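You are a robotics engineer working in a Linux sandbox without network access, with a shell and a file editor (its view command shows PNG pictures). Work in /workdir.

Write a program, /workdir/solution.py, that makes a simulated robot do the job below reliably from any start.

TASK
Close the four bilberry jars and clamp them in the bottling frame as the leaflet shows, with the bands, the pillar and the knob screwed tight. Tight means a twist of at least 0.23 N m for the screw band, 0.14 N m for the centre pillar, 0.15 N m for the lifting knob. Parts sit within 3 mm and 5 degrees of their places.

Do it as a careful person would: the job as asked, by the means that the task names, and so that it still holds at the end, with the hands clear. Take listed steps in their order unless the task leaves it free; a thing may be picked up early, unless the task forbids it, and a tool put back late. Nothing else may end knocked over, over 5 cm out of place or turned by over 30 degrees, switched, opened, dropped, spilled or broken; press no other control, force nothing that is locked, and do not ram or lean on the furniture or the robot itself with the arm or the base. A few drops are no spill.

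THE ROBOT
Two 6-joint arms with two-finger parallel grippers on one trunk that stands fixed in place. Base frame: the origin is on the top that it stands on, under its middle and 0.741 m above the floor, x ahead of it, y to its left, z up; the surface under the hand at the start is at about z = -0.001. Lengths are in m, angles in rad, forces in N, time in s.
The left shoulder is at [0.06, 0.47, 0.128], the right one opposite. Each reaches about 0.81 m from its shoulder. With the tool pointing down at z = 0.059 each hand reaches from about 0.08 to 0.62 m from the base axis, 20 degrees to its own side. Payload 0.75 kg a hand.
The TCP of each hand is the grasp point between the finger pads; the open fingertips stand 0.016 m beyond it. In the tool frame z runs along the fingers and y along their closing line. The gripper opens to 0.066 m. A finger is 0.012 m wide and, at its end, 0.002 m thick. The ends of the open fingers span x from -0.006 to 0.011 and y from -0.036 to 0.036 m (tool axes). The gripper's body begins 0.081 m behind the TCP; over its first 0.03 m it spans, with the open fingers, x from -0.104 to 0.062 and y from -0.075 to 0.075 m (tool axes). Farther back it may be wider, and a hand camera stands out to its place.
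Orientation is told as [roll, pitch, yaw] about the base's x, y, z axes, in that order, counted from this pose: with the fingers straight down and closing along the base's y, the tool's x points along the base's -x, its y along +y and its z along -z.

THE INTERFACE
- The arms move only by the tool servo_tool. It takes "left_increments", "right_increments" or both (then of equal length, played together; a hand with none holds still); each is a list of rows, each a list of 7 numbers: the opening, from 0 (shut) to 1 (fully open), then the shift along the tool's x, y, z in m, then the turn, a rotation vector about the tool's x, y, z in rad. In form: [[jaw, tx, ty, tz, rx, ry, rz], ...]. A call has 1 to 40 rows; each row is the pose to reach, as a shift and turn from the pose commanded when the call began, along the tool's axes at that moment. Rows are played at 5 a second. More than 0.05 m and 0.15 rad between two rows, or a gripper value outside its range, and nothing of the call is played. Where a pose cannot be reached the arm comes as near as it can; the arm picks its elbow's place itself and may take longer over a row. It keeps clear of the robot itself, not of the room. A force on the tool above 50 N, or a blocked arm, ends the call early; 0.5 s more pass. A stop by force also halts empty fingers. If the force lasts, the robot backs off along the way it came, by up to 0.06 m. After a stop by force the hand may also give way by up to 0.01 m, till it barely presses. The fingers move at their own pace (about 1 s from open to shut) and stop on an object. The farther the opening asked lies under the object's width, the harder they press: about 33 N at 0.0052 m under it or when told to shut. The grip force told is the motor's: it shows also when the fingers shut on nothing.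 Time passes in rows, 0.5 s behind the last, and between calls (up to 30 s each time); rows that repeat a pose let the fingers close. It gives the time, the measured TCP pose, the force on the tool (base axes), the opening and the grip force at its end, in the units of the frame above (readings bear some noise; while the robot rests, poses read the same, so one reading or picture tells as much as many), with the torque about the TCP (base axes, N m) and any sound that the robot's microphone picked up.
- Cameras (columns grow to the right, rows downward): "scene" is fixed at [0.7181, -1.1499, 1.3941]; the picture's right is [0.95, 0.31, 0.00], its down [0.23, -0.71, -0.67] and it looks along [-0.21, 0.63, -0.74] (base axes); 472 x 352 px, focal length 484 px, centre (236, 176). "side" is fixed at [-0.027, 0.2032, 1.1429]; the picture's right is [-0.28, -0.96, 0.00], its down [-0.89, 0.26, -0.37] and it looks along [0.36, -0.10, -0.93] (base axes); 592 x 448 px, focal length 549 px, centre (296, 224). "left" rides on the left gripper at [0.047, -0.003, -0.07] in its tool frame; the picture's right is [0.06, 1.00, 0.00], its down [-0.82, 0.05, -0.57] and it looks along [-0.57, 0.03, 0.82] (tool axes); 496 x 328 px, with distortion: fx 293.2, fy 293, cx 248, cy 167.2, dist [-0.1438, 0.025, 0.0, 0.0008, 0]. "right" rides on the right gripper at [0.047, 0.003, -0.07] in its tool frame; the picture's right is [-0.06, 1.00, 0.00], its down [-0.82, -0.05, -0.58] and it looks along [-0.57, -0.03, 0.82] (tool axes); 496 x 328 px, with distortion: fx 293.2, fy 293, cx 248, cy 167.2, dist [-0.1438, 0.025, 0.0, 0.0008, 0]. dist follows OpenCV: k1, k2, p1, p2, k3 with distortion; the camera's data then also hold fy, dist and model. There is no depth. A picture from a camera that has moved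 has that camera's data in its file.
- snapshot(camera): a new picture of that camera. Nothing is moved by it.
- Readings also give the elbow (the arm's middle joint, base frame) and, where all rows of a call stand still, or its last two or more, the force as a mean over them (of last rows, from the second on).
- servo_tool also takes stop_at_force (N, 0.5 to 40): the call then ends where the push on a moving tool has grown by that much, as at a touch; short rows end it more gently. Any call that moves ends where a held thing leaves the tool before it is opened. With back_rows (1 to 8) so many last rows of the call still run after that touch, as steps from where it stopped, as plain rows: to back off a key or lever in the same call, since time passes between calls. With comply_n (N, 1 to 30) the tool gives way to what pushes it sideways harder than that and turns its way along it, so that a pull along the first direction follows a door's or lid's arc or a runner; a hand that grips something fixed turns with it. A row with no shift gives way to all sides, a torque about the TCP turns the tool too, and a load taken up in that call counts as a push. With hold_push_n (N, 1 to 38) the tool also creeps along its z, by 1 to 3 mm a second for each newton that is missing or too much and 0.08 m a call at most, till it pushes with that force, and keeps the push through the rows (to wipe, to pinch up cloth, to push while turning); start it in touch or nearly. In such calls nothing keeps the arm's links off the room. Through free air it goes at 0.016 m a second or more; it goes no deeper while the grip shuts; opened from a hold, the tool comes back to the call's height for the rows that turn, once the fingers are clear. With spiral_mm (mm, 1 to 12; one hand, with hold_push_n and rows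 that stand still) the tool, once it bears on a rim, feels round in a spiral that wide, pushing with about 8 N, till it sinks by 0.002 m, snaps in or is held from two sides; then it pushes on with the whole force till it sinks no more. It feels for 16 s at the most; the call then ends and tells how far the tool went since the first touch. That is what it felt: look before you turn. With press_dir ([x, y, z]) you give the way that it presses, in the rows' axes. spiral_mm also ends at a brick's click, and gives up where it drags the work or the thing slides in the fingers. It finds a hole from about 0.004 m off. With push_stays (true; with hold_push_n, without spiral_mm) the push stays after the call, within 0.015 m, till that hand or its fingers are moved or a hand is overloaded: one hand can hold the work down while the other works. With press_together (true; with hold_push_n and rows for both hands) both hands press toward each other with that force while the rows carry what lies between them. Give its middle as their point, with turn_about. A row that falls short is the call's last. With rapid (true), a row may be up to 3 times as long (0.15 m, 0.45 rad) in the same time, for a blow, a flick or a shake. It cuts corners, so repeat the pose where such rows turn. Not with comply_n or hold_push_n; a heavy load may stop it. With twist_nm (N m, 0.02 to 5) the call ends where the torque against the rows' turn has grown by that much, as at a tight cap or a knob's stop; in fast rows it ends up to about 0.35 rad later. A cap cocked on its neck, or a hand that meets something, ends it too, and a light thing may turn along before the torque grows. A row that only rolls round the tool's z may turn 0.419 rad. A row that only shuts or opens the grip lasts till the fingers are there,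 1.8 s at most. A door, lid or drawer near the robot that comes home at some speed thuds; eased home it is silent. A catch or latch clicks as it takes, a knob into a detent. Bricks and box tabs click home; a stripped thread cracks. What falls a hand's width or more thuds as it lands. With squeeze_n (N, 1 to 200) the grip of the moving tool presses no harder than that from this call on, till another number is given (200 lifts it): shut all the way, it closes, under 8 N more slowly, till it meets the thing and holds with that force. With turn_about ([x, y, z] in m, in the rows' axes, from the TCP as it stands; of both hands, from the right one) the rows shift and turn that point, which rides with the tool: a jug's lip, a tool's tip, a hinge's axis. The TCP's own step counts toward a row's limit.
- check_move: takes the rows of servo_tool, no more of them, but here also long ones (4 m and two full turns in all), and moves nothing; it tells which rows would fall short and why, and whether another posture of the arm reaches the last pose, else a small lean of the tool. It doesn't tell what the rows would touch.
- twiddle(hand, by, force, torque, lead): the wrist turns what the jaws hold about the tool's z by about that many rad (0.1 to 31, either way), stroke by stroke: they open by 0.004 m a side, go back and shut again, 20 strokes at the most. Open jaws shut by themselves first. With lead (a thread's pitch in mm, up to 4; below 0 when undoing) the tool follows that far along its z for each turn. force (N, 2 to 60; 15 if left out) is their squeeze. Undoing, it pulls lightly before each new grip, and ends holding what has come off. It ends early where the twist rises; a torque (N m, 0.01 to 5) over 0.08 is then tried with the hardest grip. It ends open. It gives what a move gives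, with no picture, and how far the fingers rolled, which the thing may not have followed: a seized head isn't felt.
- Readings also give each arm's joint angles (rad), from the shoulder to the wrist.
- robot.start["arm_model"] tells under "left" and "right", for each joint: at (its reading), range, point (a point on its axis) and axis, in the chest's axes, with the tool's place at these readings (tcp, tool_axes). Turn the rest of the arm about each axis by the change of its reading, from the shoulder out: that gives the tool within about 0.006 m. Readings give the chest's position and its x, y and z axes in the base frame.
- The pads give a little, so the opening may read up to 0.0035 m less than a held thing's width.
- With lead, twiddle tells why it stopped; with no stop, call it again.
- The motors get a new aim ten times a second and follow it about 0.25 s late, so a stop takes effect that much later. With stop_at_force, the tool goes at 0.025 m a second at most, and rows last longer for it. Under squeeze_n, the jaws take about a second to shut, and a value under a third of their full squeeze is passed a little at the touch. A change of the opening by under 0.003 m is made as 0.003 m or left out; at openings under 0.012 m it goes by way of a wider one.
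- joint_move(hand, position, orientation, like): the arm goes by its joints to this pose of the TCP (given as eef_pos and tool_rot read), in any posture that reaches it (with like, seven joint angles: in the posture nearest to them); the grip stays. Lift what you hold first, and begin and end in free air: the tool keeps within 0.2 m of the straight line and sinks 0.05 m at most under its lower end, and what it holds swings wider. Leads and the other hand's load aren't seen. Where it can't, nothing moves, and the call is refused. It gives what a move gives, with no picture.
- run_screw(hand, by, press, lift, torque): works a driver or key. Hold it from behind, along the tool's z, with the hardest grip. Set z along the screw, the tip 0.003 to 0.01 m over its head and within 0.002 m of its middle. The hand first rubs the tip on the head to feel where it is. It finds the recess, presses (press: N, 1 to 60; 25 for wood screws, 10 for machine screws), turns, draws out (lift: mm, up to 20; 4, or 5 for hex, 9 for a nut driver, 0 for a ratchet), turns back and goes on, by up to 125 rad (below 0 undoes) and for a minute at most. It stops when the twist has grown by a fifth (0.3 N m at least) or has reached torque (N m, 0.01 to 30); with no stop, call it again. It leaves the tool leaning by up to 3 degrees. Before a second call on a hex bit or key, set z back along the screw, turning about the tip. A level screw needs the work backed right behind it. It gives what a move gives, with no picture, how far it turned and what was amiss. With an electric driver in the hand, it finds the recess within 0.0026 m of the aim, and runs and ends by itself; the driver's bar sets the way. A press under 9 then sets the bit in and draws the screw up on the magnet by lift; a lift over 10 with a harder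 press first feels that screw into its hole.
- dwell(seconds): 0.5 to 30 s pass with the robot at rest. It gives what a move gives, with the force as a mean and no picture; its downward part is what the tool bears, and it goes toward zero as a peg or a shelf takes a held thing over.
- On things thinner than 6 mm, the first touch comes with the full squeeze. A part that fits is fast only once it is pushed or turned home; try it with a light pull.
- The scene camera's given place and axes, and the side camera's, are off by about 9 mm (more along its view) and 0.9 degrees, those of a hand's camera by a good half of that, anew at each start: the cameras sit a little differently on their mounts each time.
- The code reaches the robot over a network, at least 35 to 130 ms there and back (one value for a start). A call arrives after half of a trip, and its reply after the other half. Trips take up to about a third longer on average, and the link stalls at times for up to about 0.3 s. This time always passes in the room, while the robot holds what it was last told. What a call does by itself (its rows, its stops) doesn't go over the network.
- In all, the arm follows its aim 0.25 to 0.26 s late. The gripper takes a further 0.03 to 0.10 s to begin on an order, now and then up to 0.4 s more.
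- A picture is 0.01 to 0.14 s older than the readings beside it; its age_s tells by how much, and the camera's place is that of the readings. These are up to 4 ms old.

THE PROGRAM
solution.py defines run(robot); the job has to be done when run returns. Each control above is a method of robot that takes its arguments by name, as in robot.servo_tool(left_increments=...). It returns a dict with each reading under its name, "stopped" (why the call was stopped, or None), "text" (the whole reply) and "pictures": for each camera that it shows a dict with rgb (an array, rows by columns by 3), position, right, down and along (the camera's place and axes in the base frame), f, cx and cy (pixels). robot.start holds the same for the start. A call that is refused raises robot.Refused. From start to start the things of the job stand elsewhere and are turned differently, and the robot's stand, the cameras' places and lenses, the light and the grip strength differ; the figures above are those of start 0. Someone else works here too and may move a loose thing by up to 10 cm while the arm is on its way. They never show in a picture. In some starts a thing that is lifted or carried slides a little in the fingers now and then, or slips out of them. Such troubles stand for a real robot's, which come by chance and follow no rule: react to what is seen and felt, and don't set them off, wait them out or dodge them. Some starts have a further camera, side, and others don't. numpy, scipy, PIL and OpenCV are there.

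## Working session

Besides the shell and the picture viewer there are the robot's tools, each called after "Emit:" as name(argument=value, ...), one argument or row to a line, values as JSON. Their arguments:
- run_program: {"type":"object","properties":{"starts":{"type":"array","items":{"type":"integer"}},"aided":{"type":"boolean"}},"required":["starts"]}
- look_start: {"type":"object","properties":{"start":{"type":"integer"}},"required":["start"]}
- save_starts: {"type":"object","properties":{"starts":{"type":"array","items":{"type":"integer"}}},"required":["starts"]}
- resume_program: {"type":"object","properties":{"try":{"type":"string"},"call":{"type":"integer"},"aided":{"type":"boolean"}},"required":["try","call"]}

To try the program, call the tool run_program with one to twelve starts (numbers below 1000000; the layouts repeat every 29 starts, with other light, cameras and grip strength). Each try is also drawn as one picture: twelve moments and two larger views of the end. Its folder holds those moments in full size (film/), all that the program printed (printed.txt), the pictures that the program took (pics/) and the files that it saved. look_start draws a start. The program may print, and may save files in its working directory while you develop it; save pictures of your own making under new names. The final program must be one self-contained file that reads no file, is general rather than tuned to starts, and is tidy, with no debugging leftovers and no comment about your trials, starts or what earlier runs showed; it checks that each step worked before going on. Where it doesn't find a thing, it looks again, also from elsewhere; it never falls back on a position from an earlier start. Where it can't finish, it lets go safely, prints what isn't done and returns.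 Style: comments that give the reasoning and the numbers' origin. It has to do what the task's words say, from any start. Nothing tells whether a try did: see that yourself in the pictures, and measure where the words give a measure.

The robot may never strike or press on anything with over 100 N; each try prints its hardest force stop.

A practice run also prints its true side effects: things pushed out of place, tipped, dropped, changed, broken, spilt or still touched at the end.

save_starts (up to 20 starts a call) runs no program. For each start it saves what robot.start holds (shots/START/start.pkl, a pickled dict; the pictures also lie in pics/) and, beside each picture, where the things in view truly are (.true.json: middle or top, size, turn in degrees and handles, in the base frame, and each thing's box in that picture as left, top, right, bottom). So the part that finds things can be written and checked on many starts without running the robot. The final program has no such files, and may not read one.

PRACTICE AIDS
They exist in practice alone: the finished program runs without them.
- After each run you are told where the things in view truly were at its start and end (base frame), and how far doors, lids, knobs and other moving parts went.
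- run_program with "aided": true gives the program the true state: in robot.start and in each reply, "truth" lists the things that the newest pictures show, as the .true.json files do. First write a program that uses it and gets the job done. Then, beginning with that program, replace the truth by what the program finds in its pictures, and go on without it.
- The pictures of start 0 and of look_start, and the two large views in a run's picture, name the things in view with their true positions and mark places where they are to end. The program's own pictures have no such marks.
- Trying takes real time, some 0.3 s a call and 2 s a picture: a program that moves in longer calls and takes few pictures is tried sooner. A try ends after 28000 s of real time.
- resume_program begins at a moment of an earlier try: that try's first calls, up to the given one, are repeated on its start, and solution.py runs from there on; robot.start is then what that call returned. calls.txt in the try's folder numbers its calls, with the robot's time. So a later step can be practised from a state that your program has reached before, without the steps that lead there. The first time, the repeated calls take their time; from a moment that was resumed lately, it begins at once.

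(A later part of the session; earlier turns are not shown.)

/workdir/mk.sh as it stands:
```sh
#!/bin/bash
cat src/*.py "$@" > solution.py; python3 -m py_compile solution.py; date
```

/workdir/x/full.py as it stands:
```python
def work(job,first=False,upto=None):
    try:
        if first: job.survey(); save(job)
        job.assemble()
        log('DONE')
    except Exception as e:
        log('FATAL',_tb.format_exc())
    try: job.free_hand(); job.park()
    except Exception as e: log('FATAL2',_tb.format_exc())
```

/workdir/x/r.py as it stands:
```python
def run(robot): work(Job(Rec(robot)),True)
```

```bash
cd /workdir && cat src/i_job.py src/j_run.py
```

```text
# ----------------------------------------------------------------------------------------
# Handling one part
# ----------------------------------------------------------------------------------------

GENTLY = 25  # the least growth of the force that the joints' friction cannot feign


def approach(arm, tcp, axes):
    """Level to above a pose, then down to it."""
    over = arm.within_reach(np.array([*tcp[:2], arm.tcp[2]]), axes), axes
    if arm.go(between((arm.tcp, arm.axes), over, 0.025, 0.13) + between(over, (tcp, axes), 0.012, 0.13)):
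        arm.fix_command()
        arm.line(tcp, axes, 0.012, stop_at_force=GENTLY)
    if arm.burden > 3:  # in free air it stays under 1 N m
        raise Trouble(f"something is in the {arm.name} hand's way")


def tilted_back(arm, point, axes, drop):
    """The axes that turn into the given ones while the shoulder lowers a point by `drop`."""
    motion = arm.motion_at(point)[:, 1]
    return rotation(motion[3:] * drop / motion[2]) @ axes


def straddle(arm, aim, axes, grounded):
    """Lowers the open fingers to a grip; if `grounded`, till their tips stand on what bears the part."""
    for _ in range(3):  # the shoulder sticks and slips, and may end some millimetres too deep
        arm.creep(PADS, aim + 0.007 * UP, tilted_back(arm, PADS, axes, 0.007))
        arm.centre(PADS, aim, 0.0008)
        arm.lower(PADS, aim[2], 0.005 * grounded)
        arm.poise()
        if grounded or arm.tool.at(PADS)[2] > aim[2] - 0.002:
            break


def level_axes(arm, axes, seat, rise):
    """The planned axes, corrected for how the part sits in the fingers, as far as reach allows."""
    for share in (1, 0.5, 0):
        level = rotation(share * (arm.grip is not CRADLE) * np.cross(axes @ arm.held.axes[:, 2], UP)) @ axes
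        if seat.shape is JAR:
            level = about_z(wrap(yaw_of(seat.axes) - yaw_of(level @ arm.held.axes), np.pi / 2)) @ level
        if arm.reaches(seat.top + rise * UP - level @ arm.held.top, level):
            break
    return level


def set_down(arm, axes, seat, fit):
    """Centres the held part over its seat and lowers it till it rests. Tells how much too high."""
    foot, aim = arm.held.foot, seat.foot
    axes, hook = level_axes(arm, axes, seat, fit.entry + 0.01), np.zeros(3)
    if fit is FITS[RING]:
        # The ring's free side goes first, low and a little too far, and is drawn back against the neck.
        axes, hook = rotation(0.05 * ahead_of(axes)) @ axes, -0.0015 * axes[:, 1] * [1, 1, 0]
    rest = max(fit.thread, fit.ledge + ((foot - FINGER[1:3]) @ axes[2]).max())
    entry = max(fit.entry, rest)
    inside = max(entry - 0.006, rest)

    def height():
        log('  pose', (arm.tool.at(foot) - aim) @ about_z(yaw_of(axes)) * 1e3, 'tilt', ((arm.axes @ arm.held.axes)[:2, 2] * 1e3).round(), 'F', arm.force.round(), 'w', arm.width)
        return arm.tool.at(foot)[2] - aim[2]

    def sink(level, passed, radii):
        """Lowers the part toward a level, and stirs it while it rests on a rim above `passed`."""
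        for radius in (0, *radii):
            if radius:
                log('  STIR', radius)
                arm.stir(foot, aim, radius, 16, True)
            arm.lower(foot, aim[2] + level, 0.005 if level == rest else 0.001)
            if height() < passed:
                return True
        return False

    start = tilted_back(arm, foot, axes, 0.01)
    approach(arm, aim + hook + (entry + 0.014) * UP - start @ foot, start)
    arm.creep(foot, aim + hook + (entry + 0.009) * UP, start)
    arm.centre(foot, aim + hook + entry * UP, 0.0005 if fit.entry else 0.005)
    if sink(inside, max(entry - 0.0025, inside + 0.002), (0.004, 0.006, 0.008) if fit.entry else ()) and inside > rest:
        if inside > rest + 0.004:
            arm.creep(foot, np.array([*arm.tool.at(foot)[:2], aim[2] + rest + 0.003]), axes, 0.01)
        sink(rest, rest + 0.0035, (0.003, 0.005))
    if hook.any():
        shake = np.outer([0, 1, -1, 0.5, 0], MM * ahead_of(axes))
        arm.sway(foot, np.linspace(0, aim - 0.8 * hook - arm.tool.at(foot), 5) + shake, True)
    return height() - rest


def set_on_stud(arm, axes, seat, fit):
    """The same for the knob. It takes the stud only from within 1 mm, and then sinks by a mere
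    3.5 mm, which sight cannot tell. So the stud's end is felt first, 5 mm off the middle."""
    error = set_down(arm, axes, Thing(KNOB, seat.top + fit.entry * UP + 0.005 * axes[:, 1]), Fit())
    # It may also catch half way down, so the 2 mm that count as home begin 1 mm too low.
    home = seat.top + (error - MM) * UP
    for attempt in range(12):  # the tries spread from the middle like a sunflower's seeds
        offset = 0.0008 * np.sqrt(attempt) * about_z(2.4 * attempt)[:, 0]
        if abs(excess := set_down(arm, axes, Thing(KNOB, home + offset), fit)) < 0.002:
            return excess
        log('  MISSED')
    return np.inf


def let_go(arm):
    """Opens the fingers a little, draws them up clear and backs off to where the camera sees the part."""
    grip, arm.held = arm.grip, None
    arm.poise()
    arm.set_fingers(OPEN if grip is CRADLE else min(arm.width + (0.012 if grip.y else 0.008), OPEN))
    clear = arm.tcp + (grip.touch + grip.beyond + 0.012) * UP
    arm.line(arm.within_reach(clear, arm.axes), arm.axes, 0.012)
    arm.grip, arm.opening = None, OPEN
    back = clear + 0.015 * UP - 0.025 * ahead_of(arm.axes) + grip.y * arm.axes[:, 1]
    arm.line(arm.within_reach(back, arm.axes), arm.axes)


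def tighten(arm, torque):
    """Turns on in small steps with the hardest grip, well past a torque or till the pads slip.
    Tells whether the torque was passed; the wrist's own friction adds up to 0.06 N m to the reading."""
    arm.set_fingers(0, 200)
    goal, end, most = 1.4 * torque + 0.06, arm.angles[5] + 0.25, 0.0
    for _ in range(25):
        # The wrist gives by about a tenth of a rad for each N m.
        stopped = arm.roll(np.clip(0.1 * (goal + 0.02 - arm.twist), 0.008, 0.03), 0.01)
        most = max(most, arm.twist)
        log('    tight R %.3f tq %.2f' % (arm.angles[5], arm.twist), arm.force.round(), arm.width)
        if stopped or most > goal or arm.angles[5] > end:
            break
    return most > 1.1 * torque + 0.06


def grip_anew(arm, axes, top, first_roll):
    """Opens, rolls the wrist back and shuts again on a part that stands on its thread."""
    grip, point = arm.grip, np.array([0, 0, TIP - arm.grip.beyond])
    # The grip has drawn the hand onto the part's axis, so that is where it stays.
    middle = np.array([*arm.tool.at(point)[:2], top - grip.touch])
    for _ in range(3):
        arm.poise()
        arm.set_fingers(min(grip.width + 0.012, OPEN))
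        if not arm.command_known:
            arm.fix_command()
        if norm((middle - arm.tool.at(point)) * [1, 1, 0.6]) > 0.0025 or norm(arm.axes[:, 2] - axes[:, 2]) > 0.03:
            arm.creep(point, middle, rotation(np.cross(arm.axes[:, 2], axes[:, 2])) @ arm.axes, 0.01)
            arm.centre(point, middle, MM)
        # Sixths of a turn bring the pads back on the pillar's flats.
        arm.roll(-np.pi / 3 * max((arm.angles[5] - first_roll) // (np.pi / 3), 0), 0.4)
        arm.lower(point, middle[2])
        arm.set_fingers(0, grip.squeeze)
        if abs(arm.width - grip.width) < 0.004:
            return True
        log('  REGRIP', arm.width)
        middle[2] -= 0.002
    return False


def screw(arm, axes, seat, rolls):
    """Screws down the part that the hand has set on its thread, stroke by stroke between two
    rolls of the wrist. It has to come tight at the thread's end, neither before nor never."""
    fit, held, turned = FITS[seat.shape], arm.held, 0.0
    whole = 2 * np.pi * fit.thread / fit.pitch
    arm.held = None  # whatever happens now, it must not be carried off
    for _ in range(80):
        begin = arm.angles[5]
        arm.poise(sinking=True)
        stopped = arm.roll(max(rolls[1] - begin, 0), 0.1, fit.pitch, twist_nm=0.12)
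        if stopped and turned + arm.angles[5] - begin < 0.6 * whole:
            # It binds early, as when cocked; turned back a little, it finds its thread.
            log('  BINDS')
            arm.roll(max(rolls[0] - arm.angles[5], -0.8), 0.1, fit.pitch)
        elif stopped and tighten(arm, fit.torque):
            log('  SCREWED', seat.shape.name, turned + arm.angles[5] - begin, arm.twist, (arm.tcp[2] - TIP + arm.grip.beyond + arm.grip.touch - seat.top[2]) * 1e3)
            return
        turned += arm.angles[5] - begin
        log('  stroke %.2f R %.2f' % (turned, arm.angles[5]), (arm.tool.at([0, 0, TIP - arm.grip.beyond]) + arm.grip.touch * UP - seat.top) * 1e3, (arm.axes[:2, 2] * 1e3).round(), arm.force.round(), arm.width, state(seat))
        if turned > 2 * whole + 4 * np.pi:
            arm.held = held
            raise Trouble(f"the {seat.shape.name} does not take its thread")
        if not grip_anew(arm, axes, seat.top[2] + fit.thread * max(1 - turned / whole, 0), rolls[0]):
            break
    raise Stuck(f"the {seat.shape.name} could not be screwed home")


# ----------------------------------------------------------------------------------------
# The job
# ----------------------------------------------------------------------------------------

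# Poses as Arm.polar_pose takes them. The first looks sweep the table; the last five go round
# the frame with the wrist turned ever farther, which tells the joints' offsets apart.
PARKED = (0.0, 0.2, 0.3, -0.1)
SWEEP = [(inward, 0.2, 0.3, -0.15) for inward in (-0.7, -0.2, 0.3, 0.8, 1.3, 1.85)]
ROUND = [(1.15, 0.38, 0.26, 0, 1.0), (1.0, 0.42, 0.26, 0, 0.2), (0.9, 0.42, 0.26, 0.1, -0.6),
         (0.9, 0.42, 0.26, 0, -1.4), (1.0, 0.42, 0.24, -0.1, -2.3)]


class Job:
    def __init__(self, robot):
        self.robot = robot
        self.arms = [Arm(robot, "left"), Arm(robot, "right")]
        self.scene = Scene(self.arms)
        self.busy = self.arms[1]  # the arm that is not parked
        self.frame_lost = False

    def look(self, arm):
        return View(arm, self.robot.snapshot(camera=arm.name)["pictures"][arm.name])

    def check_hold(self, arm):
        """Fingers that have lost a part either meet or do not press."""
        if arm.held and arm.grip is not CRADLE and (arm.width < 0.0015 or arm.pinch < 3):
            part, arm.held = arm.tool.outside(arm.held), None
            raise self.scene.lose(part, "slipped out of the fingers")

    def travel(self, arm, tcp, axes):
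        """A long way. Only one arm is ever over the work; the other is parked first."""
        if self.busy not in (arm, None):
            self.park()
        self.busy, caution = arm, {}
        # Not every stop has a cause: a soft ring counts as having left the tool whenever it yields.
        for _ in range(4):
            if not arm.command_known and arm.tcp[2] > 0.05:
                arm.fix_command()
            mapped = self.scene.room is not None
            way = route(self.scene, arm, tcp, axes) if mapped else arm.arc((arm.tcp, arm.axes), (tcp, axes))
            stopped = arm.go(way, **caution)
            self.check_hold(arm)
            if not stopped:
                return
            if norm(arm.tcp - arm.within_reach(tcp, axes)) < 0.015:
                arm.fix_command()
                return
            if "force" in stopped:
                caution = {"stop_at_force": GENTLY}
            if "robot's body" in stopped and gap_to_trunk(arm.tcp) < 0.15:
                arm.line(arm.tcp + [0, np.copysign(0.02, arm.tcp[1]), 0], arm.axes)
        raise Trouble(f"the {arm.name} arm did not get through: {stopped}")

    def park(self):
        if self.busy:
            self.travel(self.busy, *self.busy.polar_pose(*PARKED))
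            self.busy.command_known = False  # a stop of the other arm resets this one's command too
        self.busy = None

    def tour(self, arm, poses):
        views = []
        for pose in poses:
            self.travel(arm, *pose)
            views.append(self.look(arm))
        arm.table_tint = arm.table_tint or table_tint(views)
        return views

    def sweep(self, arm):
        return self.tour(arm, [arm.polar_pose(*pose) for pose in SWEEP + ROUND])

    def look_round(self, place):
        """Views of a place and of some 15 cm round it, from three sides."""
        arm, turns = min(self.arms, key=lambda arm: norm(place - arm.links.shoulder)), np.linspace(-2.4, 2.4, 17)
        axes = tool_axes(arm.bearing_to(place) + turns)
        tcp = cruising(self.scene, arm, place * [1, 1, 0] - 0.11 * ahead_of(axes), axes)
        costs = crowding(self.scene, tcp, axes) + 100 * ~arm.reaches(tcp, axes) + turns**2 / 2
        chosen = []
        for _ in range(3):
            chosen.append(costs.argmin())
            costs += 5 * (abs(turns - turns[chosen[-1]]) < 0.8)
        return self.tour(arm, [(tcp[k], axes[k]) for k in sorted(chosen)])

    def survey(self):
        views = []
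        for arm in self.arms:
            own = self.sweep(arm)
            if not self.scene.calibrate(own):
                raise Stuck("the bottling frame was not found")
            views += own
        self.scene.adjust(views)
        self.scene.take_stock(views)
        if closer := [view for shape in PARTS for view in self.follow_hints(shape)]:
            self.scene.map_room(views + closer)

    def search(self, shape):
        """Looks for missing parts: closely at the likely places, then over the whole table anew."""
        scene = self.scene
        for anew in (False, True):
            if anew and scene.missing(shape):
                scene.find(shape, [view for arm in self.arms for view in self.sweep(arm)])
            self.follow_hints(shape)

    def follow_hints(self, shape):
        views = []
        for place in self.scene.hints[shape][:4]:
            if self.scene.missing(shape):
                log('SEARCH', shape.name, False, place * 1e3)
                views += self.look_round(place)
                self.scene.find(shape, views[-3:])
        self.scene.hints[shape] = []
        return views

    def find_frame(self):
        """Looks for the frame from three sides, in case that it has been moved."""
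        found = [self.scene.follow_frame(view) or self.scene.follow_frame(view, shift=0.04)
                 for view in self.look_round(self.scene.frame.top)]
        self.frame_lost = not any(found)

    def locate(self, arm, part, axes, shift, turn):
        """Measures a loose part anew, and returns the tool's axes, squared with its flats if it has any."""
        seen = sight_loose(self.look(arm), part, shift, turn, self.scene.tall([part]))
        show('take', seen)
        if not is_there(seen):
            raise self.scene.lose(part, "is not where it was")
        change = rotation_vector(seen.thing.axes @ part.axes.T)
        part.become(seen.thing)
        if norm(change) > 0.15:
            raise Trouble(f"the {part.shape.name} needs another grip")
        return about_z(change[2]) @ axes

    def take(self, part, leg):
        scene, arm, grip, axes = self.scene, leg.arm, leg.grip, leg.take
        log('=====', part.shape.name, arm.name, 'lean', tilt_of(axes), 'cost', leg.cost, part.top * 1e3, leg.target.top * 1e3)
        self.travel(arm, first_look(scene, part, grip, axes), axes)
        axes = self.locate(arm, part, axes, 0.005, 0.2)
        arm.grip, arm.opening = grip, grip.gape
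        scene.barred.append(Thing(None, part.top, axes))  # till the hand has come down unhindered
        approach(arm, grip_place(part, grip, axes) + (grip.touch + grip.beyond + 0.012) * UP, axes)
        axes = self.locate(arm, part, axes, 0.002, 0.05)
        aim = grip_place(part, grip, axes) + axes @ PADS
        # A ring is too low for a grip by sight alone; but on a jar there is nothing to stand on.
        straddle(arm, aim, axes, part.shape is RING and part.top[2] < scene.frame.top[2] + 0.01)
        if arm.tool.at(PADS)[2] < aim[2] + 0.007:
            scene.barred.pop()
        arm.set_fingers(grip.width if grip is CRADLE else 0, grip.squeeze)
        log('  shut', (arm.tool.at(PADS) - aim) @ axes * 1e3, arm.force.round(), arm.width, arm.pinch)
        scene.loose.remove(part)
        # A ring's wall reads 2.3 to 4.9 mm; more means that a jar's lip is in the grip too.
        least, most = (0.002, 0.005) if grip.y else (grip.width - 0.003, grip.width + 0.003)
        if not least < arm.width < most or (grip is CRADLE and arm.pinch > 5):
            scene.enter(part)
            raise Trouble(f"the fingers did not close properly on the {part.shape.name}")
        top = aim + axes @ [grip.x - PADS[0], 0, -grip.beyond] + grip.touch * UP
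        yaw = yaw_of(part.axes) + wrap(yaw_of(arm.axes) + np.pi / 2 - yaw_of(part.axes), np.pi)
        arm.held = arm.tool.inside(Thing(part.shape, top, about_z(yaw)))
        arm.held.top[1] = grip.y
        scene.hints[part.shape.kind].append(part.top)
        # The first rows are short, so that a ring slides gently off its peg.
        arm.go([(arm.within_reach(arm.tcp + rise * MM * UP, axes), arm.axes) for rise in (1, 3, 6, 9, 12, 18, 26, 36, 50)])
        self.check_hold(arm)
        if abs(arm.width - grip.width) > 0.004:
            arm.lower(PADS, aim[2])
            arm.held = None
            raise scene.lose(part, "slid in the fingers")

    def sight_held(self, view):
        """Measures how the part sits in the fingers; it may have slid or swung about their closing line."""
        arm, part = view.arm, view.arm.tool.outside(view.arm.held)
        flat = part.shape in (RING, DISC)
        swing = 0.01 if part.shape is KNOB else 0.04  # its few, soft edges cannot tell a lean
        spread = np.array([0.002, 0.0005, 0.003, 0.08, 0.12, 0] if flat else [0.002, 0.0005, 0.002, 0.005, swing, 0.005])
        slide = np.eye(6)[2] * arm.grip.touch / 4
        seen = Sighting(view, part, spread, axes=view.tool)
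        slid = Sighting(view, part.moved(-slide), 3 * spread + slide / 2, axes=view.tool)
        seen = slid if slid.support > seen.support + 0.08 else seen
        show('held', seen)
        if not is_there(seen, 0.42 if part.shape is KNOB else 0.55):
            raise Trouble(f"the {part.shape.name} does not show in the fingers")
        arm.held = arm.tool.inside(seen.thing)
        return seen.thing

    def sight_stack(self, view, stack, others=()):
        """Measures the frame and the uppermost part of a stack anew."""
        scene = self.scene
        found = scene.follow_frame(view, others)
        if found is False:
            found = bool(scene.follow_frame(view, others, 0.008))
        if len(stack) > 1:
            guess = scene.seat(stack, stack[-1].shape)
            guess.shape = MOUTH if guess.shape is JAR else guess.shape
            seen = Sighting(view, guess, standing(MM), others)
            show('target', seen)
            if seen.support > 0.5 and seen.seen > 0.5:
                if not found:
                    scene.move_frame(Thing(FRAME, scene.frame.top + (seen.thing.top - guess.top) * [1, 1, 0], scene.frame.axes))
                stack[-1].become(seen.thing)
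                return
        if found is False:
            self.frame_lost = True
            raise Trouble("the bottling frame is not where it was")

    def lay(self, leg):
        """Lays the held part on the table and returns it."""
        arm, spot = leg.arm, leg.target
        if spot.shape is not arm.held.shape:
            arm.held = arm.held.outside(Thing(spot.shape, *arm.held.shape.standing))
        self.travel(arm, spot.top - leg.put @ arm.held.top + 0.04 * UP, leg.put)
        set_down(arm, leg.put, spot, Fit())
        spot.axes = about_z(yaw_of(arm.axes @ arm.held.axes))
        self.scene.loose.append(spot)
        if arm.grip is CRADLE:
            self.shed_ring(arm, spot)
        let_go(arm)
        return spot

    def shed_ring(self, arm, ring):
        """A cradled ring may stay wedged on one finger, 1 cm up; a light squeeze springs it free."""
        arm.poise()
        for squeeze in (0.04, 0.037, 0.034, 0.03):
            arm.set_fingers(OPEN)
            seen = Sighting(self.look(arm), ring, [0.005, 0.005, 0.005, 0.02, 0.02, 0])
            show('shed', seen)
            if seen.support > 0.5 and seen.thing.top[2] < ring.top[2] + 0.005:
                ring.top[:2] = seen.thing.top[:2]
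                return
            log('  WEDGED')
            arm.set_fingers(squeeze)

    def put(self, leg, stack):
        """Sets the held part on its stack, screws it tight if it has a thread, and checks it."""
        scene, arm, shape = self.scene, leg.arm, leg.target.shape
        self.travel(arm, lookout(scene, leg.target, leg.grip, leg.put), leg.put)
        view = self.look(arm)
        part = self.sight_held(view)
        if shape is not PLATE:
            self.sight_stack(view, stack, [part] * (shape is not RING))
        seat, fit = scene.seat(stack, shape), FITS[shape]
        if shape in (DISC, BAND):  # should it have to come off again, what lies under it may come along
            scene.doubted.append(stack[-1])
        excess = (set_on_stud if shape is KNOB else set_down)(arm, leg.put, seat, fit)
        self.check_hold(arm)
        if 0.005 < excess < fit.entry - 0.005:  # it may just have slid in the fingers since it was measured
            excess -= arm.tool.at(arm.held.foot)[2]
            excess += self.sight_held(self.look(arm)).foot[2]
        if excess > 0.005:
            raise Trouble(f"the {shape.name} does not go in")
        if fit.thread:
            screw(arm, leg.put, seat, stroke_range(scene, arm, stack, leg.put))
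        if shape is PILLAR:
            seat.axes = about_z(yaw_of(arm.axes) + np.pi / 2)
        let_go(arm)
        log('  ex %.1f' % (excess * 1e3))
        # A part that came tight at its thread's end is home; the others are looked at.
        stack.append(seat if fit.thread else self.inspect(arm, stack, shape))
        log('  PUT', shape.name, state(seat))

    def inspect(self, arm, stack, shape):
        """Returns the part on its seat if it shows there, home and level; in doubt it looks twice."""
        scene, sightings, errors = self.scene, [], []
        for second in (False, True):
            if second:
                arm.line(arm.within_reach(arm.tcp + 0.02 * UP - 0.04 * ahead_of(arm.axes), arm.axes), arm.axes)
            view = self.look(arm)
            scene.follow_frame(view, [scene.seat(stack, shape)])
            seat = scene.seat(stack, shape)
            seen = sight_seated(view, seat, scene.tall(stack))
            show('set', seen)
            log('  RESULT', shape.name, (seen.thing.top - seat.top) * 1e3, 'tilt %.1f' % np.degrees(tilt_of(seen.thing.axes)), 'sup %.2f' % seen.support, state(seat))
            if is_there(seen):
                sightings.append(seen)
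                errors.append((seen.thing.top - seat.top, seen.thing.axes[:, 2]))
                off, normal = np.mean(errors, 0)
                # A disc that leans on its soft ring by up to 7 degrees is pressed level by the band.
                if norm(normal[:2]) < (0.12 if shape is DISC else 0.052) and norm(off[:2]) < 0.005 and off[2] < 0.003:
                    return seat
        if not sightings:
            raise scene.lose(seat, "is not on its seat")
        scene.loose.append(max(sightings, key=lambda seen: seen.support).thing)
        raise Trouble(f"the {shape.name} sits askew")

    def review(self):
        """Inspects the doubted parts once more, unless something lies on them."""
        scene = self.scene
        for stack in scene.stacks:
            if (part := stack[-1]) in scene.doubted and all(other.gap(part.top) > 0 for other in scene.loose):
                leg = best_leg(scene, self.arms, part, GRIPS[part.shape], part)
                self.travel(leg.arm, first_look(scene, part, leg.grip, leg.put), leg.put)
                stack.pop()
                stack.append(self.inspect(leg.arm, stack, part.shape))

    def fit(self, part, stack):
        """Brings one part onto its stack, by way of a handier place if need be."""
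        scene, seat = self.scene, self.scene.seat(stack, part.shape.kind)
        if hindrance := clearing(scene, self.arms, part):
            self.take(*hindrance)
            self.lay(hindrance[1])
        for _ in range(2 if part.shape is seat.shape else 4):
            if not (leg := detour(scene, self.arms, part, seat)):
                break
            self.take(part, leg)
            part = self.lay(leg)
            self.review()
        leg = best_leg(scene, self.arms, part, GRIPS[part.shape], seat)
        if leg.cost == np.inf:
            raise Trouble(f"the {part.shape.name} or its place is out of reach")
        if part.shape is PLATE:  # in the hand it hides the frame, so that is measured now
            self.travel(leg.arm, lookout(scene, seat, leg.grip, leg.put), leg.put)
            self.sight_stack(self.look(leg.arm), stack)
        self.take(part, leg)
        self.put(leg, stack)

    def free_hand(self):
        """Lays on the table what a hand still carries, or else just opens it and draws it back."""
        arm = self.busy
        try:
            if arm and arm.held:
                self.scene.lose(self.lay(way_to_table(self.scene, arm)), "was laid down")
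        except Trouble:
            if arm.held:  # the way is barred, so it is set down where it is
                part = arm.tool.outside(arm.held)
                arm.line(arm.tcp - (part.foot[2] - self.scene.table) * UP, arm.axes, 0.005, stop_at_force=GENTLY)
                self.scene.lose(part, "was set down")
        if arm and arm.grip:
            let_go(arm)

    def assemble(self):
        """Fits the parts kind by kind. After a trouble it starts over from what it then sees."""
        scene, troubles = self.scene, dict.fromkeys(PARTS, 0)
        while shape := next(filter(scene.waiting, PARTS), None):
            try:
                if self.frame_lost:
                    self.find_frame()
                if scene.hints[shape] or not scene.lying(shape):
                    self.search(shape)
                self.review()
                if scene.lying(shape):
                    self.fit(*next_pair(scene, self.arms, shape))
                elif scene.waiting(shape):
                    raise Stuck(f"a {shape.name} was not found")
            except Trouble as trouble:
                log('TROUBLE', trouble)
                troubles[shape] += 1
                if troubles[shape] > 15:
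                    raise
                self.free_hand()
            save(self)


def run(robot):
    job, failures = Job(robot), (Trouble, Stuck, robot.Refused)
    try:
        job.survey()
        job.assemble()
    except failures as failure:
        lacking = [f"{len(stacks)} x {shape.name}" for shape in PARTS if (stacks := job.scene.waiting(shape))]
        print(f"Not done, because {failure}. Still to be fitted: {', '.join(lacking)}.")
    try:
        job.free_hand()
        job.park()
    except failures as failure:
        print(f"The hands are not clear, because {failure}.")
```

```bash
cd /workdir && ./mk.sh x/dev.py x/full.py x/r.py
```

```text
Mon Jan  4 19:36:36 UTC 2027
```

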